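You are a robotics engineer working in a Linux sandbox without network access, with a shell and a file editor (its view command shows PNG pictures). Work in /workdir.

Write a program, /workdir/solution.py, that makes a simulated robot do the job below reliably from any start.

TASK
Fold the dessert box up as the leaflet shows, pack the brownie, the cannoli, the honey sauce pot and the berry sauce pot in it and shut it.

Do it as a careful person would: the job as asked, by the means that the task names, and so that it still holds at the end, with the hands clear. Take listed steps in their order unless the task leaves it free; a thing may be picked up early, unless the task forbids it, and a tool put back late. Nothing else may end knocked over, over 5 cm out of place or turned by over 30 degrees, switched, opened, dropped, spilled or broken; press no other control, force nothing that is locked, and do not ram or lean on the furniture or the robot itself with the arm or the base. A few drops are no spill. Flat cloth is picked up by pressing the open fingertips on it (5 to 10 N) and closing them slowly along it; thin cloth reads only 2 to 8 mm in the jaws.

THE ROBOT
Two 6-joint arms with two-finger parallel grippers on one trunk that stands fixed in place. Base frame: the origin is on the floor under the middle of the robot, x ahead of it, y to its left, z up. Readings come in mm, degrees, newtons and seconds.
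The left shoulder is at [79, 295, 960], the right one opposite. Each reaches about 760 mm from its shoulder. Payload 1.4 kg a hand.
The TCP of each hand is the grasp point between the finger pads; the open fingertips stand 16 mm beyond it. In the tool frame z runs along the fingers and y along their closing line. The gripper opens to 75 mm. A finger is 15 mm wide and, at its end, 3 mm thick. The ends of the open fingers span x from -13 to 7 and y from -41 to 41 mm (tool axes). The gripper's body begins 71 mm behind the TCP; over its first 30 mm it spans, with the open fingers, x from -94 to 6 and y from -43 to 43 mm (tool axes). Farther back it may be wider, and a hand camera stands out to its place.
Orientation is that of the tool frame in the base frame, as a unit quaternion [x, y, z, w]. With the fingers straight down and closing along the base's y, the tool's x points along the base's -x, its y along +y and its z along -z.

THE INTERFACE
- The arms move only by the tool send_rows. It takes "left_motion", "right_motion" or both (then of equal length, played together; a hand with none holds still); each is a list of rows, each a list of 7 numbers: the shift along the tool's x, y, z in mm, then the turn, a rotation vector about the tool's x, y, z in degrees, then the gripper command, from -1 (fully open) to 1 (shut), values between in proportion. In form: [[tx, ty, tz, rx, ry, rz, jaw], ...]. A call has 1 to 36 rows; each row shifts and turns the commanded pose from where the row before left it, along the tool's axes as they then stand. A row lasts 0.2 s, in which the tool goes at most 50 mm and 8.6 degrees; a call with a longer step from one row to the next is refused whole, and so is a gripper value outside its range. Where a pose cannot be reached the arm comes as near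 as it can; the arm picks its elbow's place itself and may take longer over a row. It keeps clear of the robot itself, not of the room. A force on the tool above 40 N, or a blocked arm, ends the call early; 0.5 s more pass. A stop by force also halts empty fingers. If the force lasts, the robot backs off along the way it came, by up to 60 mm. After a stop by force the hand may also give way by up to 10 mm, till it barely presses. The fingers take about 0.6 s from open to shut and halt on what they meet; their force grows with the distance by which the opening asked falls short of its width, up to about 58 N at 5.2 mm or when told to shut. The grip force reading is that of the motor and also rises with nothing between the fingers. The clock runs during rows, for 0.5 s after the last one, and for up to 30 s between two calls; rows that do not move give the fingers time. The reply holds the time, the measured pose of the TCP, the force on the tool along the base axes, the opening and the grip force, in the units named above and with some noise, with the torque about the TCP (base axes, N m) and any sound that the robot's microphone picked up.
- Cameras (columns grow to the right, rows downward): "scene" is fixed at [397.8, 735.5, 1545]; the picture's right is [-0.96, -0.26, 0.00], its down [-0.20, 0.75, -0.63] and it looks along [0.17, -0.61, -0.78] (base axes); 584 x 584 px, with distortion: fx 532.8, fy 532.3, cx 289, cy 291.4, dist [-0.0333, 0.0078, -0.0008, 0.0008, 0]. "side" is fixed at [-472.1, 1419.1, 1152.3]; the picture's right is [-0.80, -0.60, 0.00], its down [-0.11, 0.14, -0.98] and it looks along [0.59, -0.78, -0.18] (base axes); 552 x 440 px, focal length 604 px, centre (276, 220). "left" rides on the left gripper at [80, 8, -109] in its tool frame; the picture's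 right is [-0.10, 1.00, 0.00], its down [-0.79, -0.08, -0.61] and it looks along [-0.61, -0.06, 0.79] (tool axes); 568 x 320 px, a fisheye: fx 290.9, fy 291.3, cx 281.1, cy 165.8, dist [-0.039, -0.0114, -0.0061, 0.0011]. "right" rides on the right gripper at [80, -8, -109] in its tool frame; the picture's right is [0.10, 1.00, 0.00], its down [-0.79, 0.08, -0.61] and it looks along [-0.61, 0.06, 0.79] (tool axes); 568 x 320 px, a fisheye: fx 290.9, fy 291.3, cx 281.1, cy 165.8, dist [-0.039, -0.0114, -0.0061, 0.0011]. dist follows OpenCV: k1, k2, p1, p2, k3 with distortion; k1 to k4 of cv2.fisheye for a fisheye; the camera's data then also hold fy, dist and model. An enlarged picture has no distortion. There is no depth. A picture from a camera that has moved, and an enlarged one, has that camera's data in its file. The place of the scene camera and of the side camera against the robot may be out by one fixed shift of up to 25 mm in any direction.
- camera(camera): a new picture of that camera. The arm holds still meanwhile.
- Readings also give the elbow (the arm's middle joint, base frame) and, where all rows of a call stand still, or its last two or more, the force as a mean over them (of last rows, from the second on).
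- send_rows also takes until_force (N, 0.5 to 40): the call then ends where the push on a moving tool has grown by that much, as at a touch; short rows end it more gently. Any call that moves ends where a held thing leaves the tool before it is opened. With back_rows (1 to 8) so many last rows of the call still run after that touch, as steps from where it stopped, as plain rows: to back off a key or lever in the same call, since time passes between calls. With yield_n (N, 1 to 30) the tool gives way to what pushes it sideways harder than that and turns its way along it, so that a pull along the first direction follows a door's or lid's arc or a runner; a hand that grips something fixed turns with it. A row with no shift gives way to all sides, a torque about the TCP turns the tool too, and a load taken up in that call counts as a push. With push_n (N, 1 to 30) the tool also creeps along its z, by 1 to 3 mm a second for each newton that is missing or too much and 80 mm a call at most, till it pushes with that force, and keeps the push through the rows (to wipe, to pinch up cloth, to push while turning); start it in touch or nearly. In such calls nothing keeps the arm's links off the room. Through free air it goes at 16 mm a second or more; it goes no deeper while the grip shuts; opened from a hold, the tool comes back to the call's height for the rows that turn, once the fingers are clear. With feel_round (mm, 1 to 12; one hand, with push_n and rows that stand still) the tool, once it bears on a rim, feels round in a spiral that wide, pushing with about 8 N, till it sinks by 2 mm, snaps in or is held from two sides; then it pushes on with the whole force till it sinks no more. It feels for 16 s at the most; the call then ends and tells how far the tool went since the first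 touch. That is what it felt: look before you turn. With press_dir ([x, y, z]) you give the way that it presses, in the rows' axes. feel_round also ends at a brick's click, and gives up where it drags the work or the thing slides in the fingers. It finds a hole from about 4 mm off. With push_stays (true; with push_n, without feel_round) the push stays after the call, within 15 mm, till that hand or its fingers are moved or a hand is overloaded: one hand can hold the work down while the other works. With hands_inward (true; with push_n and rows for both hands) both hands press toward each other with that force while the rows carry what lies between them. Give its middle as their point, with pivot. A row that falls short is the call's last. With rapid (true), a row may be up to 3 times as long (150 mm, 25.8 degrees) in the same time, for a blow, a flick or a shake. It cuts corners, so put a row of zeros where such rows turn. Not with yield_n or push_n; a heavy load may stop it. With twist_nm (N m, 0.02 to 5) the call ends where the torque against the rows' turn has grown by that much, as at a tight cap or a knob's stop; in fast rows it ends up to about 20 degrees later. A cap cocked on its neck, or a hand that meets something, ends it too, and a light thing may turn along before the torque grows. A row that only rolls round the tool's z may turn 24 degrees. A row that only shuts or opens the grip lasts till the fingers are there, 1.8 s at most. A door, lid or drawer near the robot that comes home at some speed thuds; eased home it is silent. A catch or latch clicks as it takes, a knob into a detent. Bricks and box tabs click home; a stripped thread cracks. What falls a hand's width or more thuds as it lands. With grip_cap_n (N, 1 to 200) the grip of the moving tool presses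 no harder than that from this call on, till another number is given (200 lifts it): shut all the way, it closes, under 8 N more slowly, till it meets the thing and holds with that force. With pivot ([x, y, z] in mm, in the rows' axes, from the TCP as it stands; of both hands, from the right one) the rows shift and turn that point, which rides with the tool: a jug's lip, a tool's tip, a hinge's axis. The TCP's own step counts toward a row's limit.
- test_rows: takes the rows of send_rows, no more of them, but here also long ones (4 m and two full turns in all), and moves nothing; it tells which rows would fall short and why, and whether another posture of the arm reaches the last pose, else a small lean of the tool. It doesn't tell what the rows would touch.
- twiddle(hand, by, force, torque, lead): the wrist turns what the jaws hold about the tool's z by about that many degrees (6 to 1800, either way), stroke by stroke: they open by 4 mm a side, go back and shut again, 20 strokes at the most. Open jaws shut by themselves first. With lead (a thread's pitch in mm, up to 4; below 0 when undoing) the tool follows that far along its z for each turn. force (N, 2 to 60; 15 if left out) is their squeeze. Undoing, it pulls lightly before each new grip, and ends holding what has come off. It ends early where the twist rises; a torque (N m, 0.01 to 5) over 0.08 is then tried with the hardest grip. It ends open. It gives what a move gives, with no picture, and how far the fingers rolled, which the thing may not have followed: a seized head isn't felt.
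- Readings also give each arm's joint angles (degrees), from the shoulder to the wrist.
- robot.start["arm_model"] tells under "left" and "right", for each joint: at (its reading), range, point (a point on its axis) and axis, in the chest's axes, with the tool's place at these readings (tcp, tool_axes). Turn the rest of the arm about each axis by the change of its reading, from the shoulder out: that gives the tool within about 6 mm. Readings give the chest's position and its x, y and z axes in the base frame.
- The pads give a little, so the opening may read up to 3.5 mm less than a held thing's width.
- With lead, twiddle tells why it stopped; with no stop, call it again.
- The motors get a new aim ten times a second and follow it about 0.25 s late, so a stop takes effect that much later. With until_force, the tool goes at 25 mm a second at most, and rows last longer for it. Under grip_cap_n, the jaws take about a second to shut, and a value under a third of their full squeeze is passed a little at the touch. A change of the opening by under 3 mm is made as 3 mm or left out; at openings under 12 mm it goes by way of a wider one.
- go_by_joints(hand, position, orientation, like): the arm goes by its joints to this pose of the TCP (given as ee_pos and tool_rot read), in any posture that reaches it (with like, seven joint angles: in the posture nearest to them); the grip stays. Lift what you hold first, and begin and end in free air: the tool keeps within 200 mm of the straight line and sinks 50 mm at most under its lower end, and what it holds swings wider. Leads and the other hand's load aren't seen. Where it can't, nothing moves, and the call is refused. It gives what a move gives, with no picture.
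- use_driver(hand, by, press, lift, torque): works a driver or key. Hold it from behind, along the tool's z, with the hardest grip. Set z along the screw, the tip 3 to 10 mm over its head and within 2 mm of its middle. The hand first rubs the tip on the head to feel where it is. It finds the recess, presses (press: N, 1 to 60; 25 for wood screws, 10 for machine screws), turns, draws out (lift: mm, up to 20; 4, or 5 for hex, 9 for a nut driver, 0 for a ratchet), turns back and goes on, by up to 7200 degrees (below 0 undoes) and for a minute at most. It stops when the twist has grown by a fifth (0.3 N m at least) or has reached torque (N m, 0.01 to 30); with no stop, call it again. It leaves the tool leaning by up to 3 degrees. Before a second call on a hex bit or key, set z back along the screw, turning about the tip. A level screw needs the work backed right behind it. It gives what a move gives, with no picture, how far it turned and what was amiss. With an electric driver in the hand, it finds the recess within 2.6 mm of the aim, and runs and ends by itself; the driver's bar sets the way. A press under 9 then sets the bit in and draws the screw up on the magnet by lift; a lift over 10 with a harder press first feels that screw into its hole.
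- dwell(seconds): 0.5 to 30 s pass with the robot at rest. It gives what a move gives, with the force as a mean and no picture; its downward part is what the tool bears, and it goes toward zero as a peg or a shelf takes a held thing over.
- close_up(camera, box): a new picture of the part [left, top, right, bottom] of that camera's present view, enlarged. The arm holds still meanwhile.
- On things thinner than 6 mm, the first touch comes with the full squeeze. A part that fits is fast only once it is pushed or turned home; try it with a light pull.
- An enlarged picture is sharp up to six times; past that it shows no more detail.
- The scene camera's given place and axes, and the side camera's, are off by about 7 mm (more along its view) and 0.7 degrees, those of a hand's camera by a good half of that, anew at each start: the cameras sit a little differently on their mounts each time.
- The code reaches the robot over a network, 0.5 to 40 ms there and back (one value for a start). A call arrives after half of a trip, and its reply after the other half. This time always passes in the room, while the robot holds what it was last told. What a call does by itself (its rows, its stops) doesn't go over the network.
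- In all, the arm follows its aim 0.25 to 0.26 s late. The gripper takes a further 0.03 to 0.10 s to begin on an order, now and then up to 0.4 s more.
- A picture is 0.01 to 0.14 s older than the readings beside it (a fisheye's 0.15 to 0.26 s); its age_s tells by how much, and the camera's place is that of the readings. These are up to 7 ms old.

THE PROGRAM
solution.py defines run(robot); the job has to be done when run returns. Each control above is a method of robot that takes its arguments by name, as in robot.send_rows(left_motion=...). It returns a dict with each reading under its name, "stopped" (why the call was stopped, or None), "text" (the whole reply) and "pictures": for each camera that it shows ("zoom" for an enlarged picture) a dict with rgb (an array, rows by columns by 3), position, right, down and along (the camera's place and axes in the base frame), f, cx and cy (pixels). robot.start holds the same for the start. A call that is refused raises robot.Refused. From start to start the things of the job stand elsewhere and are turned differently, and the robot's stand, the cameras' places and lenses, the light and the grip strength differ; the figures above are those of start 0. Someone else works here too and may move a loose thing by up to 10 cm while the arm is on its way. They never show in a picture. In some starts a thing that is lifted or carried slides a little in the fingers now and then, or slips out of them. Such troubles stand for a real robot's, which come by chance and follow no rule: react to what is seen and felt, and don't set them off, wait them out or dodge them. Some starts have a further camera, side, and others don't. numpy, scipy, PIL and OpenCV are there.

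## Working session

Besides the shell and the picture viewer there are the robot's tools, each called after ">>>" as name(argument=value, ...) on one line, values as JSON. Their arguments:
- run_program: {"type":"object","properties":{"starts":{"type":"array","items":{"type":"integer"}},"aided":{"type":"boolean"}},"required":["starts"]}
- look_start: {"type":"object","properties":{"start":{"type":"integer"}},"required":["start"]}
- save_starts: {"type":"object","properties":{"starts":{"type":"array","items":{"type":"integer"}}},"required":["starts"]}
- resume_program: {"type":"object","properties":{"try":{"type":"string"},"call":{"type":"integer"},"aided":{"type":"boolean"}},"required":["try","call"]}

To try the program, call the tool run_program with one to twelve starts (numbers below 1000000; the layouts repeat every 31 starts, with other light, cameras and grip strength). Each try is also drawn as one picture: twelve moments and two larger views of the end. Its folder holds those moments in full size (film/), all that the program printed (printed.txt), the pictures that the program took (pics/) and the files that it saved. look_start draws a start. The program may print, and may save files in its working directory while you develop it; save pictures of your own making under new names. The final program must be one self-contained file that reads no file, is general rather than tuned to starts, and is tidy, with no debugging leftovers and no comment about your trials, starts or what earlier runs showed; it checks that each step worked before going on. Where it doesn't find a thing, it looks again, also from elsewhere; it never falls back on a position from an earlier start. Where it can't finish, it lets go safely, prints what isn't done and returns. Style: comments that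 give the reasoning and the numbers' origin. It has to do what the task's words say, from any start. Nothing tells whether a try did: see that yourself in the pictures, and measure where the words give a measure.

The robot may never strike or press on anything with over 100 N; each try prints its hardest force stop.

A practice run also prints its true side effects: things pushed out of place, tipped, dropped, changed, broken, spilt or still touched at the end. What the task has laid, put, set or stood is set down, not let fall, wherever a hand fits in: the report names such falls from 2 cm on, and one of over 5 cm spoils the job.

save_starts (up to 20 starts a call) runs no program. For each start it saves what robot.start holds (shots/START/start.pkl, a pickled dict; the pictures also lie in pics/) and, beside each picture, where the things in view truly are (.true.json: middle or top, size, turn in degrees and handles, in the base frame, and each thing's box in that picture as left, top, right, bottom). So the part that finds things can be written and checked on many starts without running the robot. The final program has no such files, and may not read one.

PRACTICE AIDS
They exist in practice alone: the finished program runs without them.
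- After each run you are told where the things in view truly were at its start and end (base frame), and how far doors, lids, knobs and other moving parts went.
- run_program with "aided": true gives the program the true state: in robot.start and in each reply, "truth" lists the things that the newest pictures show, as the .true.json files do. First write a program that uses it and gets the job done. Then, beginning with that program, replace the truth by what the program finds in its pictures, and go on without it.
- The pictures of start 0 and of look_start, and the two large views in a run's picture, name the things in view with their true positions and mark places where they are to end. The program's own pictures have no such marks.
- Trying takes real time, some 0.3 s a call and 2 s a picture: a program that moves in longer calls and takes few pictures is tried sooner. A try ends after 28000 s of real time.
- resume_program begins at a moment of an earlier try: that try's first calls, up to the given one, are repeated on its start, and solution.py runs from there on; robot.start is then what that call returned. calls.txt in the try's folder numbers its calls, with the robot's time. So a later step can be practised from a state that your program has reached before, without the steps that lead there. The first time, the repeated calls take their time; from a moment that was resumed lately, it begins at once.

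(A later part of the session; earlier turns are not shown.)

>>> run_program(starts=[19,25,21], aided=true)

```text
start 19: the program ran to its end; ended at 92 s after 52 calls; force stops 0; side effects: dessert box is still touched; picture: runs/011_start19/film.png
truly, at the start (base frame, mm): dessert box middle [414.0, 41.0, 741.0], turned -97.0 degrees; brownie middle [485.0, -306.0, 762.0], turned -39.0 degrees; dessert box inside top [418.0, 41.0, 743.0], turned -97.0 degrees; cannoli middle [516.0, -237.0, 763.0], turned -27.0 degrees; honey sauce pot middle [416.0, -352.0, 762.0], turned -31.0 degrees; berry sauce pot middle [429.0, -436.0, 762.0], turned -31.0 degrees; dessert box front wall middle [319.0, 53.0, 741.0], turned to 0.0 degrees (shut 90.0, open 0.0); dessert box right front ear middle [304.0, -75.0, 741.0], turned to -0.0 degrees (shut 90.0, open 0.0); dessert box left front ear middle [335.0, 181.0, 741.0], turned to -0.0 degrees (shut 90.0, open 0.0); dessert box right outer wall middle [398.0, -94.0, 741.0], turned to 0.0 degrees (shut 90.0, open 0.0); dessert box right wall top middle [394.0, -129.0, 741.0], turned to 0.0 degrees (shut 90.0, open 0.0); dessert box left outer wall middle [431.0, 176.0, 741.0], turned to 0.0 degrees (shut 90.0, open 0.0); dessert box right inner wall middle [389.0, -164.0, 741.0], turned to 0.0 degrees (shut 90.0, open 0.0); dessert box back wall middle [510.0, 30.0, 741.0], turned to -0.0 degrees (shut 90.0, open 0.0); dessert box left wall top middle [435.0, 212.0, 741.0], turned to 0.0 degrees (shut 90.0, open 0.0); dessert box right back ear middle [493.0, -98.0, 741.0], turned to 0.0 degrees (shut 90.0, open 0.0)
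truly, at the end (base frame, mm): dessert box middle [411.0, 41.0, 741.0], turned -97.0 degrees; brownie middle [485.0, -306.0, 762.0], turned -39.0 degrees; dessert box inside top [415.0, 40.0, 743.0], turned -97.0 degrees; cannoli middle [516.0, -237.0, 763.0], turned -27.0 degrees; honey sauce pot middle [416.0, -352.0, 762.0], turned -31.0 degrees; berry sauce pot middle [429.0, -436.0, 762.0], turned -31.0 degrees; dessert box right outer wall middle [394.0, -94.0, 742.0], turned to 0.0 degrees (shut 90.0, open 0.0); dessert box left front ear middle [333.0, 180.0, 742.0], turned to -0.0 degrees (shut 90.0, open 0.0); dessert box front wall middle [316.0, 53.0, 742.0], turned to -0.0 degrees (shut 90.0, open 0.0); dessert box right back ear middle [489.0, -99.0, 742.0], turned to 0.0 degrees (shut 90.0, open 0.0); dessert box back wall middle [507.0, 28.0, 741.0], turned to 0.0 degrees (shut 90.0, open 0.0); dessert box right wall top middle [389.0, -130.0, 742.0], turned to -0.0 degrees (shut 90.0, open 0.0); dessert box right front ear middle [300.0, -75.0, 741.0], turned to 0.0 degrees (shut 90.0, open 0.0); dessert box left outer wall middle [428.0, 175.0, 742.0], turned to 0.0 degrees (shut 90.0, open 0.0); dessert box right inner wall middle [385.0, -165.0, 742.0], turned to 0.0 degrees (shut 90.0, open 0.0); dessert box left wall top middle [433.0, 211.0, 742.0], turned to -0.0 degrees (shut 90.0, open 0.0)
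truly, parts that move: dessert box front wall turns from 90 (shut) to 0 (open) degrees: 0 at the start, 0 to 0 on the way, -0 at the end; dessert box right front ear turns from 90 (shut) to 0 (open) degrees: -0 at the start, -0 to -0 on the way, 0 at the end; dessert box left front ear turns from 90 (shut) to 0 (open) degrees: -0 at the start, -0 to -0 on the way, -0 at the end; dessert box right outer wall turns from 90 (shut) to 0 (open) degrees: 0 at the start, 0 to 0 on the way, 0 at the end; dessert box right wall top turns from 90 (shut) to 0 (open) degrees: 0 at the start, 0 to 0 on the way, -0 at the end; dessert box left outer wall turns from 90 (shut) to 0 (open) degrees: 0 at the start, 0 to 0 on the way, 0 at the end; dessert box right inner wall turns from 90 (shut) to 0 (open) degrees: 0 at the start, 0 to 0 on the way, 0 at the end; dessert box back wall turns from 90 (shut) to 0 (open) degrees: -0 at the start, -0 to -0 on the way, 0 at the end
right 6 1.02 [ 0.3  1.2  1.  -2.7  1.2 -0.6  0.6  2.9  4.2 -0.1 -0.9  0.1  3.9  4.7 -7.2  0.2  0.2 -0.2]
left 6 0.85 [ -0.1  -1.5   2.3   2.6   1.9  -3.2  18.6 -10.1  -9.4   0.6   0.1   0.1   3.1  -2.2  -5.8  -0.2  -0.2   0.1]
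variant 0
49 over r [ 16.3 -58.   14.8] e [-8.7 -3.  -5.2] F [0.8 0.5 1.2] w 0.0 box(414,41,741,y-7,t0) 
50 touch r [ 22.1 -54.4  -1.9] e [-2.9  0.6 -1.9] F [ 1.3 -0.4  2.1] w 0.0 box(414,41,741,y-7,t0) 
51 hold r [ 19.9 -56.2  -3.7] e [-5.1 -1.2 -4.7] F [5.8 3.1 0.6] w 0.0 box(414,41,742,y-7,t0) 
56 above l [-137.9   59.6   14.5] e [ 0.  -0.4 -0.4] F [ 0.8 -1.7 -4.3] w 30.1 box(413,41,741,y-7,t0) 
57 down l [-140.5   61.4   -3.7] e [-2.5  1.3 -3.7] F [-0.8 -1.   2.4] w 30.1 box(413,41,741,y-7,t0) 
58 in l [-113.5   58.1    5.6] e [15.8 -2.   6.5] F [-4.4  1.7  2.5] w 30.1 box(413,41,741,y-7,t0) 
60 arc15 l [-101.9   51.1   24.6] e [25.  -8.9  7.8] F [-1.2  0.6 -3.8] w 30.1 box(413,41,741,y-7,t0) 
61 arc30 l [-98.6  54.9  38.2] e [21.8 -5.1  5.4] F [ 0.3 -0.4 -4.3] w 30.1 box(413,41,741,y-7,t0) 
62 arc45 l [-98.   55.5  48.7] e [12.1 -4.5  1.8] F [-0.  -1.6 -3.7] w 30.1 box(413,41,741,y-7,t0) 
63 arc60 l [-91.2  58.1  54. ] e [ 5.4 -1.9 -3.8] F [-5.2  2.7  1.3] w 30.1 box(413,41,741,y-7,t0) 
64 release l [-148.9   64.9   45.7] e [-6.9  4.8 -1.1] F [ 3.9 -2.4 -1.7] w 30.1 box(413,41,741,y-7,t0) 
box(413,41,741,y-7,t0) 
71 under l [-121.4   59.7    8.4] e [ 0.6 -0.2  0.5] F [-3.9  1.5  1.8] w 30.1 box(412,41,741,y-7,t0) 
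73 push90 l [-65.8  61.4  54.3] e [-1.8  1.4 -2.1] F [-5.5  2.8  0.2] w 30.1 box(412,41,741,y-7,t0) 
75 back l [-120.2   65.7   24.1] e [-8.4  5.4 -5.2] F [0.3 0.2 3.2] w 30.1 box(412,41,741,y-7,t0) 
77 push110 l [-46.4  60.2  52.4] e [-1.2  0.1 -0.7] F [-5.1  2.9  1.7] w 30.1 box(412,41,741,y-7,t0) 
79 back l [-118.6   66.    23.7] e [-6.8  5.8 -5.6] F [0.8 0.8 2.8] w 30.1 box(412,41,741,y-7,t0) 
81 push130 l [-34.7  64.   40.8] e [-5.9  3.9 -2.9] F [-4.3  2.3  1.5] w 30.1 box(412,41,741,y-7,t0) 
83 back l [-119.8   65.9   24.9] e [-7.9  5.7 -4.4] F [0.6 0.7 2.8] w 30.1 box(412,41,741,y-7,t0) 
box(411,41,741,y-7,t0)

start 25: the program ran to its end; ended at 35 s after 32 calls; force stops 0; side effects: dessert box is still touched; picture: runs/011_start25/film.png
truly, at the start (base frame, mm): dessert box middle [365.0, 120.0, 741.0], turned -97.0 degrees; brownie middle [402.0, -265.0, 762.0], turned 85.0 degrees; dessert box inside top [369.0, 119.0, 743.0], turned -97.0 degrees; cannoli middle [328.0, -278.0, 763.0], turned 97.0 degrees; honey sauce pot middle [479.0, -297.0, 762.0], turned 93.0 degrees; berry sauce pot middle [541.0, -239.0, 762.0], turned 93.0 degrees; dessert board middle [438.0, -273.0, 746.0], turned 93.0 degrees; dessert box right front ear middle [255.0, 3.0, 741.0], turned to -0.0 degrees (shut 90.0, open 0.0); dessert box front wall middle [269.0, 131.0, 741.0], turned to 0.0 degrees (shut 90.0, open 0.0); dessert box right outer wall middle [349.0, -15.0, 741.0], turned to 0.0 degrees (shut 90.0, open 0.0); dessert box right wall top middle [345.0, -51.0, 741.0], turned to 0.0 degrees (shut 90.0, open 0.0); dessert box right inner wall middle [341.0, -86.0, 741.0], turned to 0.0 degrees (shut 90.0, open 0.0); dessert box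 right back ear middle [445.0, -19.0, 741.0], turned to 0.0 degrees (shut 90.0, open 0.0); dessert box left front ear middle [285.0, 258.0, 741.0], turned to -0.0 degrees (shut 90.0, open 0.0); dessert box back wall middle [461.0, 109.0, 741.0], turned to -0.0 degrees (shut 90.0, open 0.0); dessert box left outer wall middle [380.0, 255.0, 741.0], turned to 0.0 degrees (shut 90.0, open 0.0)
truly, at the end (base frame, mm): dessert box middle [365.0, 110.0, 741.0], turned -98.0 degrees; brownie middle [402.0, -265.0, 762.0], turned 85.0 degrees; dessert box inside top [369.0, 110.0, 743.0], turned -98.0 degrees; cannoli middle [328.0, -278.0, 763.0], turned 97.0 degrees; honey sauce pot middle [479.0, -297.0, 762.0], turned 93.0 degrees; berry sauce pot middle [541.0, -239.0, 762.0], turned 93.0 degrees; dessert box right outer wall middle [346.0, -24.0, 741.0], turned to 0.0 degrees (shut 90.0, open 0.0); dessert box front wall middle [269.0, 124.0, 742.0], turned to 0.0 degrees (shut 90.0, open 0.0); dessert box right front ear middle [253.0, -4.0, 742.0], turned to 0.0 degrees (shut 90.0, open 0.0); dessert box right wall top middle [341.0, -60.0, 741.0], turned to 0.0 degrees (shut 90.0, open 0.0); dessert box back wall middle [460.0, 97.0, 741.0], turned to -0.0 degrees (shut 90.0, open 0.0); dessert box right back ear middle [441.0, -30.0, 742.0], turned to 0.0 degrees (shut 90.0, open 0.0); dessert box right inner wall middle [336.0, -95.0, 741.0], turned to -0.0 degrees (shut 90.0, open 0.0); dessert box left outer wall middle [384.0, 245.0, 742.0], turned to 0.1 degrees (shut 90.0, open 0.0); dessert box left wall top middle [389.0, 280.0, 742.0], turned to 0.8 degrees (shut 90.0, open 0.0); dessert box left front ear middle [288.0, 251.0, 742.0], turned to 0.0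 degrees (shut 90.0, open 0.0)
truly, parts that move: dessert box right front ear turns from 90 (shut) to 0 (open) degrees: -0 at the start, -0 to -0 on the way, 0 at the end; dessert box front wall turns from 90 (shut) to 0 (open) degrees: 0 at the start, 0 to 0 on the way, 0 at the end; dessert box right outer wall turns from 90 (shut) to 0 (open) degrees: 0 at the start, 0 to 0 on the way, 0 at the end; dessert box right wall top turns from 90 (shut) to 0 (open) degrees: 0 at the start, 0 to 0 on the way, 0 at the end; dessert box right inner wall turns from 90 (shut) to 0 (open) degrees: 0 at the start, 0 to 0 on the way, -0 at the end; dessert box right back ear turns from 90 (shut) to 0 (open) degrees: 0 at the start, 0 to 0 on the way, 0 at the end; dessert box left front ear turns from 90 (shut) to 0 (open) degrees: -0 at the start, -0 to -0 on the way, 0 at the end; dessert box back wall turns from 90 (shut) to 0 (open) degrees: -0 at the start, -0 to -0 on the way, -0 at the end
variant 1
6 over r [-12.1 -58.5  13.4] e [-12.1  -8.5  -6.6] F [0.1 0.4 2.7] w 0.0 box(365,120,741,y-7,t0) 
7 touch r [ -7.6 -52.1   0.7] e [-7.6 -2.1  0.7] F [ 0.  -2.5  3.7] w 0.0 box(365,121,741,y-7,t0) 
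8 hold r [ -7.1 -52.4   1. ] e [-7.1 -2.4  0. ] F [2.3 2.7 1.4] w 0.0 box(365,121,741,y-7,t0) 
12 above l [ -0.3 248.5  16.2] e [-0.3  0.5  1.1] F [ 0.   0.  -2.9] w 30.4 box(365,121,741,y-7,t0) 
14 down l [ -5.6 247.2  -0.3] e [-5.5 -0.8 -0.3] F [0.8 1.  7.8] w 30.0 box(365,121,741,y-7,t0) 
15 in l [ -5.6 237.5   0.6] e [-5.4 -1.8  0.7] F [ 4.8  6.3 -1. ] w 30.4 box(365,121,741,y-7,t0) 
16 arc15 l [ -5.3 236.2  15.8] e [-5.  -0.8 -3.2] F [-1.4  3.3 -3.5] w 30.4 box(365,121,741,y-7,t0) lI=2 lO=4 lT=2
17 arc30 l [ -6.7 223.2  32.3] e [-6.4 -6.9 -3.1] F [ 5.1  3.7 -1.6] w 30.4 box(365,120,741,y-7,t0) 
18 arc45 l [ -7.9 215.2  43.1] e [-7.7 -4.1 -6.6] F [ 3.8  3.3 -2.6] w 30.4 box(365,120,741,y-7,t0) 
19 arc60 l [ -5.5 203.6  53.7] e [-5.3 -1.6 -6.9] F [ 5.8  2.8 -1.3] w 30.4 box(365,120,741,y-7,t0) 
20 release l [ -1.4 253.7  45.2] e [-1.2  0.4 -3.7] F [-5.7 -3.   0.7] w 30.4 box(365,120,741,y-7,t0) 
23 under l [ -0.2 232.2   3.4] e [-0.4 16.8 -1. ] F [ 4.3 11.1  0.7] w 30.4 box(365,116,741,y-7,t0) 
24 push20 l [  4.3 192.7  26.1] e [ 3.8  0.2 -8.1] F [ 6.4  2.7 -1.8] w 30.4 box(365,110,741,y-8,t0) lI=1
25 push40 l [  1.  168.7  51.9] e [ 0.9  0.5 -4.2] F [ 5.6  4.4 -2.4] w 30.4 box(365,110,741,y-8,t0) lI=1
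26 push60 l [ -0.3 145.7  74.1] e [-0.3  0.2 -0.9] F [ 4.5  3.  -1.1] w 30.4 box(365,110,741,y-8,t0) lI=1
27 push80 l [ -2.1 117.9  83.9] e [-2.1  0.2 -1.2] F [ 4.4  4.5 -1.7] w 30.4 box(365,110,741,y-8,t0) lI=1
28 push95 l [-1.2 95.  84.4] e [-1.1 -0.5 -1.7] F [ 4.9  5.2 -2. ] w 30.4 box(365,110,741,y-8,t0) lI=1
29 roll l [-2.9 70.1 83.5] e [-2.9  0.1 -1.5] F [ 5.5  3.6 -1.3] w 30.4 box(365,110,741,y-8,t0) 
31 roll l [-2.6 50.9 68.7] e [-2.8 -4.  -0.9] F [-0.3  1.3 -3. ] w 30.4 box(365,110,741,y-8,t0) 
32 roll l [-7.9 55.3 42.4] e [-7.8  0.2 -2.7] F [0.8 0.6 1.8] w 30.4 box(365,110,741,y-8,t0) 
33 roll l [-4.3 67.3 22.5] e [-4.5 -2.7 -2.2] F [-6.1  0.7  0.8] w 30.4 box(365,110,741,y-8,t0) 
34 roll l [-2.6 90.9 17.7] e [-2.5  0.9 -2.4] F [ 0.8 -0.5  1.8] w 30.4 box(365,110,741,y-8,t0) 
35 up l [  4.8  57.8 121.5] e [ 4.8 -2.2  1.6] F [ 0.1  0.2 -3. ] w 30.4 box(365,110,741,y-8,t0)

start 21: the program ran to its end; ended at 63 s after 42 calls; force stops 0; side effects: dessert box is still touched; picture: runs/011_start21/film.png
truly, at the start (base frame, mm): dessert box middle [386.0, 152.0, 741.0], turned -87.0 degrees; brownie middle [471.0, -182.0, 762.0], turned -103.0 degrees; dessert box inside top [390.0, 152.0, 743.0], turned -87.0 degrees; cannoli middle [546.0, -178.0, 763.0], turned -91.0 degrees; honey sauce pot middle [399.0, -141.0, 762.0], turned -95.0 degrees; berry sauce pot middle [329.0, -190.0, 762.0], turned -95.0 degrees; dessert box front wall middle [290.0, 147.0, 741.0], turned to 0.0 degrees (shut 90.0, open 0.0); dessert box right front ear middle [297.0, 19.0, 741.0], turned to -0.0 degrees (shut 90.0, open 0.0); dessert box right outer wall middle [392.0, 16.0, 741.0], turned to 0.0 degrees (shut 90.0, open 0.0); dessert box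 left front ear middle [284.0, 276.0, 741.0], turned to -0.0 degrees (shut 90.0, open 0.0); dessert box left outer wall middle [379.0, 288.0, 741.0], turned to 0.0 degrees (shut 90.0, open 0.0); dessert box right wall top middle [394.0, -20.0, 741.0], turned to 0.0 degrees (shut 90.0, open 0.0); dessert box back wall middle [482.0, 157.0, 741.0], turned to -0.0 degrees (shut 90.0, open 0.0); dessert box left wall top middle [378.0, 324.0, 741.0], turned to 0.0 degrees (shut 90.0, open 0.0); dessert box right inner wall middle [396.0, -55.0, 741.0], turned to 0.0 degrees (shut 90.0, open 0.0); dessert box right back ear middle [487.0, 28.0, 741.0], turned to 0.0 degrees (shut 90.0, open 0.0)
truly, at the end (base frame, mm): dessert box middle [386.0, 151.0, 741.0], turned -89.0 degrees; brownie middle [471.0, -182.0, 762.0], turned -103.0 degrees; dessert box inside top [390.0, 151.0, 743.0], turned -89.0 degrees; cannoli middle [546.0, -178.0, 763.0], turned -91.0 degrees; honey sauce pot middle [399.0, -141.0, 762.0], turned -95.0 degrees; berry sauce pot middle [329.0, -190.0, 762.0], turned -95.0 degrees; dessert box right outer wall middle [388.0, 15.0, 742.0], turned to 0.0 degrees (shut 90.0, open 0.0); dessert box back wall middle [482.0, 153.0, 741.0], turned to 0.0 degrees (shut 90.0, open 0.0); dessert box left lid wing middle [576.0, 271.0, 742.0], turned to 0.0 degrees (shut 90.0, open 0.0); dessert box right back ear middle [483.0, 24.0, 742.0], turned to 0.0 degrees (shut 90.0, open 0.0); dessert box right wall top middle [389.0, -21.0, 742.0], turned to -0.0 degrees (shut 90.0, open 0.0); dessert box left back ear middle [478.0, 282.0, 742.0], turned to 0.0 degrees (shut 90.0, open 0.0); dessert box front wall middle [289.0, 149.0, 742.0], turned to 0.0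 degrees (shut 90.0, open 0.0); dessert box right front ear middle [293.0, 21.0, 742.0], turned to 0.0 degrees (shut 90.0, open 0.0); dessert box right inner wall middle [389.0, -56.0, 742.0], turned to -0.0 degrees (shut 90.0, open 0.0); dessert box lid middle [577.0, 155.0, 741.0], turned to -0.0 degrees (shut 90.0, open 0.0)
truly, parts that move: dessert box front wall turns from 90 (shut) to 0 (open) degrees: 0 at the start, 0 to 0 on the way, 0 at the end; dessert box right front ear turns from 90 (shut) to 0 (open) degrees: -0 at the start, -0 to -0 on the way, 0 at the end; dessert box right outer wall turns from 90 (shut) to 0 (open) degrees: 0 at the start, 0 to 0 on the way, 0 at the end; dessert box left front ear turns from 90 (shut) to 0 (open) degrees: -0 at the start, -0 to -0 on the way, -0 at the end; dessert box left outer wall turns from 90 (shut) to 0 (open) degrees: 0 at the start, 0 to 0 on the way, 0 at the end; dessert box right wall top turns from 90 (shut) to 0 (open) degrees: 0 at the start, 0 to 0 on the way, -0 at the end; dessert box back wall turns from 90 (shut) to 0 (open) degrees: -0 at the start, -0 to -0 on the way, 0 at the end; dessert box left wall top turns from 90 (shut) to 0 (open) degrees: 0 at the start, 0 to 0 on the way, 0 at the end
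right 6 0.67 [-0.4 -0.1  0.7  1.2  1.   0.4  4.   2.  -8.8 -0.9  0.2 -0.1 -1.8 -2.7 -8.8  0.3 -0.7  0.1]
left 6 0.79 [-1.2 -1.1  1.8  2.3 -2.5  1.2 17.5  1.6 -4.3  0.1 -0.  -0.  -0.4 -2.  -4.9  0.3 -0.1  0.1]
variant 2
49 over r [ 20.4 -53.7  12. ] e [-9.6 -3.7 -8. ] F [1.  0.2 1.7] w 0.0 box(386,152,741,y3,t0) 
50 touch r [ 26.3 -48.7  -1.1] e [-3.7  1.3 -1.1] F [ 0.5 -0.2  2.7] w 0.0 box(386,152,741,y3,t0) 
50 hold r [ 24.3 -50.5  -3.1] e [-5.7 -0.5 -4.1] F [6.3 4.7 1.4] w 0.0 box(386,152,741,y3,t0) 
56 above l [203.7 156.7  14.4] e [-0.4 -0.3 -0.6] F [-2.8 -0.1 -2.9] w 30.2 box(385,152,741,y3,t0) 
57 down l [202.6 157.4   1.1] e [-1.4  0.4  1.1] F [0.5 1.8 7.4] w 30.2 box(385,152,741,y3,t0) 
58 in l [205.1 143.4   4.1] e [ 1.1 -4.6  2.7] F [9.1 2.8 0.3] w 30.4 box(385,151,741,y2,t0) 
59 arc6 l [197.5 136.6   8.3] e [ -5.7 -11.3  -7.6] F [-0.4  0.7 -3.5] w 30.2 box(386,151,741,y1,t0) 
60 arc12 l [198.9 133.6  25.5] e [ -2.1 -14.3  -4.6] F [ 9.2  0.8 -2.3] w 30.2 box(386,151,741,y1,t0) 
61 arc18 l [194.1 133.3  40.6] e [ -3.  -14.6  -3.7] F [ 9.2  1.2 -1. ] w 30.2 box(386,151,741,y1,t0) 
62 arc24 l [189.4 133.   55.5] e [ -2.5 -14.8  -2.6] F [ 8.4 -0.  -1.7] w 30.2 box(386,151,741,y1,t0) 
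63 release l [191.9 169.9  61. ] e [ 0.  -0.1  1.1] F [-9.3 -0.8  1.2] w 30.2 box(386,151,741,y1,t0)
```

```bash
cd /workdir; ls; ls dev; wc -l dev/*.py
```

```text
__pycache__
dev
mk.sh
pics
runs
shots
solution.py
start0
an1.py
an2.py
an3.py
an4.py
an5.py
an6.py
an7.py
base.py
c0_core.py
c1_flat.py
cal19.pkl
cal21.pkl
cal25.pkl
dbg.py
e1.py
e2.py
e3.py
e4.py
e5.py
fake.py
fit19.pkl
fit25.pkl
kin.py
lock
rect.py
   22 dev/an1.py
   60 dev/an2.py
   41 dev/an3.py
   27 dev/an4.py
   16 dev/an5.py
   10 dev/an6.py
   23 dev/an7.py
   86 dev/base.py
  351 dev/c0_core.py
  130 dev/c1_flat.py
   60 dev/dbg.py
   20 dev/e1.py
   21 dev/e2.py
   17 dev/e3.py
   51 dev/e4.py
   34 dev/e5.py
   36 dev/fake.py
   31 dev/kin.py
   14 dev/rect.py
 1050 total
```

```bash
cd /workdir/dev; cat c0_core.py
```

```text
import numpy as np
import cv2
from scipy.ndimage import map_coordinates
from scipy.optimize import least_squares

X, Y, Z = np.eye(3)
TABLE = 740.0      # height of the table top; the hands are calibrated against what lies on it
CARD = 2.8         # thickness of the board


class Failed(Exception):
    """A step could not be brought to its end."""


# ---------------------------------------------------------------- geometry

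def unit(v):
    v = np.asarray(v, float)
    return v / np.linalg.norm(v)


def cross(a, b):
    a, b = np.asarray(a, float), np.asarray(b, float)
    return a[..., [1, 2, 0]] * b[..., [2, 0, 1]] - a[..., [2, 0, 1]] * b[..., [1, 2, 0]]


def turn(w):
    """Rotation matrix of a rotation vector in degrees."""
    return cv2.Rodrigues(np.radians(np.asarray(w, float)))[0]


def rot(axis, deg):
    return turn(unit(axis) * deg)


def rotvec(R):
    """Rotation vector in degrees of a rotation matrix."""
    v = np.array([R[2, 1] - R[1, 2], R[0, 2] - R[2, 0], R[1, 0] - R[0, 1]]) / 2
    s, c = np.sqrt(v @ v), (np.trace(R) - 1) / 2
    if s < 1e-6:
        return np.degrees(v if c > 0 else cv2.Rodrigues(R)[0].ravel())
    return np.degrees(v * np.arctan2(s, c) / s)


def from_quat(q):
    x, y, z, w = unit(q)
    return np.array([[1 - 2 * (y * y + z * z), 2 * (x * y - z * w), 2 * (x * z + y * w)],
                     [2 * (x * y + z * w), 1 - 2 * (x * x + z * z), 2 * (y * z - x * w)],
                     [2 * (x * z - y * w), 2 * (y * z + x * w), 1 - 2 * (x * x + y * y)]])


def axes(z, x):
    """Tool orientation with the fingers along z and their straight edge towards x."""
    z, x = unit(z), np.asarray(x, float)
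    x = unit(x - z * (x @ z))
    return np.column_stack([x, cross(z, x), z])


def sin(deg):
    return np.sin(np.radians(deg))


def cos(deg):
    return np.cos(np.radians(deg))


DOWN = axes(-Z, -X)


# ---------------------------------------------------------------- arms

JOINTS = [0, 1, 3, 4, 5, 6]     # the readings list seven joints, of which the third is fixed
TIP = 16.0                      # the fingertips stand this far beyond the TCP
# A joint rests short of its aim by friction / stiffness (degrees); the aim leads it by as much.
SLACK = np.array([0.3, 1.6, 0.95, 1.2, 0.95, 1.0])
# Stiffness of the joints (N m / rad), from how far they give under a known push.
STIFF = np.array([80, 80, 80, 10, 10, 10.0])
# Unknown errors of an arm and their likely size: six joint zeros (degrees), shift (mm) and turn
# of the whole arm against the table, shift and turn of the camera on its mount.
ERRORS = np.array([2, 2, 2, 3, 3, 3, 15, 15, 10, .7, .7, 2, 3, 3, 3, .4, .4, .4])


class Arm:
    """Kinematics of one arm. Poses are those of the point midway between the fingertips."""

    def __init__(self, name, start):
        self.name = name
        model = start['arm_model'][name]
        chest, origin = np.array(start['chest axes']).T, np.array(start['chest position'])
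        self.at = np.array(model['at'])[JOINTS]
        self.limits = np.array(model['range'])[JOINTS]
        self.points = np.array(model['point'])[JOINTS] @ chest.T + origin
        self.axes = np.array([unit(chest @ a) for a in np.array(model['axis'])[JOINTS]])
        tool = chest @ np.array(model['tool_axes']).T
        self.R0 = axes(tool[:, 2], tool[:, 0])
        self.p0 = chest @ model['tcp'] + origin + TIP * self.R0[:, 2]
        self.errors = np.zeros(len(ERRORS))
        self.read(start)
        camera, (p, R) = View(start['pictures'][name]), self.reading
        self.mount = R.T @ (camera.p - p), R.T @ camera.R
        self.aim = self.reading         # the commanded pose, which the rows shift and turn
        self.goal = self.q.copy()       # where the joints are meant to be
        self.way = np.zeros(6)          # the way each joint last went
        self.trim = np.zeros(6)         # what the readings have shown to be missing in the aim
        self.force = np.zeros(3)
        self.gap = self.width

    def read(self, reply):
        R = from_quat(reply[self.name + '_tool_rot'])
        self.reading = np.array(reply[self.name + '_ee_pos']) + TIP * R[:, 2], R
        self.q = np.array(reply[self.name + '_joint angles'], float)[JOINTS]
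        self.width = reply[self.name + '_grip_width']
        self.felt = np.array(reply[self.name + '_force'])

    def chain(self, q):
        """Pose as the robot reckons it, with each joint's place and axis."""
        R, t = np.eye(3), np.zeros(3)
        P, A = np.zeros((6, 3)), np.zeros((6, 3))
        for i in range(6):
            P[i], A[i] = R @ self.points[i] + t, R @ self.axes[i]
            R = R @ turn(self.axes[i] * (q[i] - self.at[i]))
            t = P[i] - R @ self.points[i]
        return R @ self.p0 + t, R @ self.R0, P, A

    def true(self, q, errors=None):
        """The same with the calibrated errors put in."""
        e = self.errors if errors is None else errors
        p, R, P, A = self.chain(q + e[:6])
        W, middle = turn(e[9:12]), np.array([400, 100, TABLE])
        shift = middle + e[6:9] - W @ middle
        return W @ p + shift, W @ R, P @ W.T + shift, A @ W.T

    def pose(self):
        return self.true(self.q)[:2]

    def solve(self, p, R, q, errors=None):
        """Joint readings that put the fingertips at (p, R), or None if out of range."""
        q = np.array(q, float)
        for _ in range(25):
            p0, R0, P, A = self.true(q, errors)
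            miss = np.r_[p - p0, 200 * np.radians(rotvec(R @ R0.T))]
            if np.abs(miss).max() < 0.05:
                return q
            J = np.vstack([cross(A, p0 - P).T, 200 * A.T])
            step = np.degrees(np.linalg.solve(J.T @ J + 25 * np.eye(6), J.T @ miss))
            q = np.clip(q + step * min(1, 25 / np.abs(step).max()), *self.limits.T)
        return None

    def room(self, q):
        """Degrees left to the nearest joint limit; the stretched elbow counts as one."""
        return min((q - self.limits[:, 0]).min(), (self.limits[:, 1] - q).min(), q[2] - 22)

    def lead(self, q, force):
        """How far the aim must lie beyond the joints for the fingertips to push with this force."""
        p, _, P, A = self.true(q)
        return np.degrees(cross(A, p - P) @ force / 1000 / STIFF)

    def trace(self, path, speed):
        """Joint goals, one for each row, through the poses (p, R[, gap[, force]]) of a path."""
        q, gap, force = self.goal, self.gap, self.force
        p, R = self.true(q)[:2]
        steps = []
        for pose in path:
            p1, R1 = np.asarray(pose[0], float), pose[1]
            gap1 = gap if len(pose) < 3 or pose[2] is None else pose[2]
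            force1 = np.zeros(3) if len(pose) < 4 else np.asarray(pose[3], float)
            w = rotvec(R1 @ R.T)
            n = int(np.ceil(max(np.linalg.norm(p1 - p) / (0.2 * speed), np.linalg.norm(w) / 7, 1e-6)))
            for t in np.arange(1, n + 1) / n:
                q = self.solve(p + t * (p1 - p), turn(t * w) @ R, q)
                if q is None:
                    raise Failed('the %s arm does not reach %s' % (self.name, np.round(p1)))
                steps.append((q, gap1, force + t * (force1 - force)))
            p, R, gap, force = p1, R1, gap1, force1
        return steps

    def rows(self, steps):
        """Rows that lead the joints to these goals against their friction."""
        rows = []
        for q, gap, force in steps:
            change = q - self.goal
            way = np.where(np.abs(change) > 0.08, np.sign(change), self.way)
            self.trim[way != self.way] = 0
            self.goal, self.way, self.gap, self.force = q, way, gap, force
            aim = q + way * SLACK + self.trim + self.lead(q, force)
            p1, R1 = self.chain(np.clip(aim, self.limits[:, 0] + 2, self.limits[:, 1] - 2))[:2]
            p, R = self.aim
            shift, w = (p1 - TIP * R1[:, 2]) - (p - TIP * R[:, 2]), rotvec(R.T @ R1)
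            n = int(np.ceil(max(np.linalg.norm(shift) / 49, np.linalg.norm(w) / 8.5, 1e-6)))
            for i in range(n):
                rows.append([float(v) for v in (*(R @ turn(w * i / n)).T @ shift / n, *w / n,
                                                np.clip(1 - gap / 37.5, -1, 1))])
            self.aim = p1, R1
        return rows


class Rig:
    """The robot: moves the arms along paths and takes pictures."""

    def __init__(self, robot):
        self.robot = robot
        self.left, self.right = Arm('left', robot.start), Arm('right', robot.start)
        self.arms = (self.left, self.right)
        self.reply = robot.start
        self.clicks = 0

    def send(self, rows, **options):
        count = max(map(len, rows.values()))
        rows = {a: r + [[0.0] * 6 + r[-1][6:]] * (count - len(r)) for a, r in rows.items()}
        for i in range(0, count, 36):
            self.reply = self.robot.send_rows(**{a.name + '_motion': r[i:i + 36] for a, r in rows.items()},
                                              **options)
            self.clicks += self.reply['text'].count('click')
            note(self)
            for arm in self.arms:
                arm.read(self.reply)
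            if self.reply['stopped']:
                for arm in rows:     # after a stop the commanded pose is the measured one
                    arm.aim, arm.goal = arm.reading, arm.q.copy()
                    arm.way, arm.trim, arm.force = np.zeros(6), np.zeros(6), np.zeros(3)
                return False
        return True

    def move(self, paths, speed=200, wait=0, **options):
        """Play a path for each of the arms given; wait adds rows at rest."""
        steps = {arm: arm.trace(path, speed) for arm, path in paths.items()}
        return self.send({arm: arm.rows(s + s[-1:] * wait) for arm, s in steps.items()}, **options)

    def swing(self, goals, wait=0):
        """Go to these joint readings in a straight line in joint space."""
        steps = {}
        for arm, q in goals.items():
            n = 1
            while True:     # as few rows as keep each within the robot's limits
                line = [arm.goal + (q - arm.goal) * t for t in np.arange(n + 1) / n]
                poses = [arm.chain(v)[:2] for v in line]
                worst = max(max(np.linalg.norm(b[0] - a[0]) / 45, np.linalg.norm(rotvec(b[1] @ a[1].T)) / 8)
                            for a, b in zip(poses, poses[1:]))
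                if worst <= 1:
                    break
                n = max(n + 1, int(n * worst))
            steps[arm] = [(v, arm.gap, np.zeros(3)) for v in line[1:] + line[-1:] * wait]
        return self.send({arm: arm.rows(s) for arm, s in steps.items()})

    def settle(self, arms, within=1.5, rounds=3):
        """Work the joints that rest off their goal closer to it. Only for hands in free air."""
        for _ in range(rounds):
            off = [a for a in arms if np.linalg.norm(a.true(a.goal)[0] - a.pose()[0]) > within]
            if not off:
                return
            for arm in off:
                miss = arm.goal - arm.q
                way = np.where(np.abs(miss) > 0.15, np.sign(miss), arm.way)
                arm.trim = np.clip(np.where(way == arm.way, arm.trim + 0.8 * miss, 0), -1.5, 1.5)
                arm.way = way
            self.send({a: a.rows([(a.goal, a.gap, a.force)]) for a in off})

    def look(self, arm):
        """A picture from this hand's camera, with what is needed to place it."""
        return hand_view(arm, self.robot.camera(camera=arm.name)['pictures'][arm.name])


# ---------------------------------------------------------------- cameras

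class View:
    """A picture with the place of its camera; the columns of R are right, down and along."""

    def __init__(self, picture):
        self.rgb = picture['rgb']
        self.p = np.array(picture['position'], float)
        self.R = np.column_stack([picture[k] for k in ('right', 'down', 'along')]).astype(float)
        self.f = np.array([picture['f'], picture.get('fy', picture['f'])])
        self.centre = np.array([picture['cx'], picture['cy']])
        self.dist = picture.get('dist')
        self.fisheye = picture.get('model') == 'fisheye'
        self.smooth = cv2.GaussianBlur(self.rgb.astype(np.float32), (0, 0), 0.7)

    def project(self, points, place=None):
        p, R = place or (self.p, self.R)
        x, y, z = np.moveaxis((points - p) @ R, -1, 0)
        k = self.dist
        if self.fisheye:
            r = np.hypot(x, y) + 1e-9
            t = np.arctan2(r, z)
            t2 = np.minimum(t, 1.3) ** 2
            s = t * (1 + t2 * (k[0] + t2 * (k[1] + t2 * (k[2] + t2 * k[3])))) / r
            a, b = x * s, y * s
        else:
            z = np.maximum(z, 1e-3)
            a, b = x / z, y / z
            if k is not None:
                r2 = np.minimum(a * a + b * b, 1.5)
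                g = 1 + r2 * (k[0] + r2 * (k[1] + r2 * k[4]))
                a, b = (a * g + 2 * k[2] * a * b + k[3] * (r2 + 2 * a * a),
                        b * g + k[2] * (r2 + 2 * b * b) + 2 * k[3] * a * b)
        return np.stack([a, b], -1) * self.f + self.centre

    def inside(self, pixels, margin=3):
        size = np.array(self.rgb.shape[1::-1])
        return ((pixels > margin) & (pixels < size - 1 - margin)).all(-1)

    def colours(self, pixels):
        return np.stack([map_coordinates(self.smooth[..., k], [pixels[..., 1], pixels[..., 0]], order=1)
                         for k in range(3)], -1)


def hand_view(arm, picture):
    view = View(picture)
    R = view.R @ arm.mount[1].T      # the camera's given place tells where the hand was read to be
    view.arm, view.q = arm, arm.solve(view.p - R @ arm.mount[0], R, arm.q, np.zeros(len(ERRORS)))
    if view.q is None:
        view.q = arm.q.copy()
    view.p, view.R = camera_place(view, arm.errors)
    return view


def camera_place(view, errors):
    p, R = view.arm.true(view.q, errors)[:2]
    return p + R @ (view.arm.mount[0] + errors[12:15]), R @ turn(errors[15:18]) @ view.arm.mount[1]


# ---------------------------------------------------------------- clearance

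def hand_balls(gap, side):
    """Balls (x, y, z, radius) that fill the hand, from the fingertips, in tool axes."""
    balls = []
    for s in (-1, 1):
        y = gap / 2
        balls += [(x, s * (y + dy), z, r) for x, dy, z, r in (
            (4, 2, -2, 2.5), (-3, 2, -2, 2.5), (3, 3, -14, 4), (-14, 3, -14, 4), (1, 5, -30, 6), (-13, 5, -30, 6),
            (-27, 5, -30, 6), (-1, 9, -47, 8), (-21, 9, -47, 8), (-41, 9, -47, 8),
            (-5, 14, -67, 12), (-31, 14, -67, 12), (-57, 14, -69, 12), (-84, 14, -74, 10))]
        balls += [(x, s * 30, -93, 15) for x in (-8, -44, -80)]
    balls += [(-8, 0, -93, 15), (-88, 0, -103, 20), (-44, 0, -120, 31), (-44, 0, -155, 31),
              (10, 4 * side, -148, 7), (35, 5 * side, -146, 7), (60, 6 * side, -143, 7), (90, 8 * side, -138, 21)]
    return np.array(balls, float)


def arm_balls(arm, q, gap):
    """Centres and radii of balls that fill the hand, the wrist and the forearm."""
    p, R, P, A = arm.true(q)
    hand = hand_balls(gap, np.sign(arm.points[0, 1]))
    wrist = P[4] + A[4] * ((P[5] - P[4]) @ A[4])     # where the last two axes meet
    link = [(wrist, 33), (wrist + 0.9 * (P[4] - wrist), 33), (P[3] + 12 * A[3], 35), (P[3] - 12 * A[3], 35)]
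    link += [(P[3] + t * (P[2] - P[3]), 32) for t in (0.25, 0.5, 0.75)] + [(P[2], 50)]
    return (np.vstack([hand[:, :3] @ R.T + p, [c for c, _ in link]]), np.r_[hand[:, 3], [r for _, r in link]])


def between(a, b):
    """Least distance between two sets of balls."""
    return (np.linalg.norm(a[0][:, None] - b[0], axis=2) - a[1][:, None] - b[1]).min()
```

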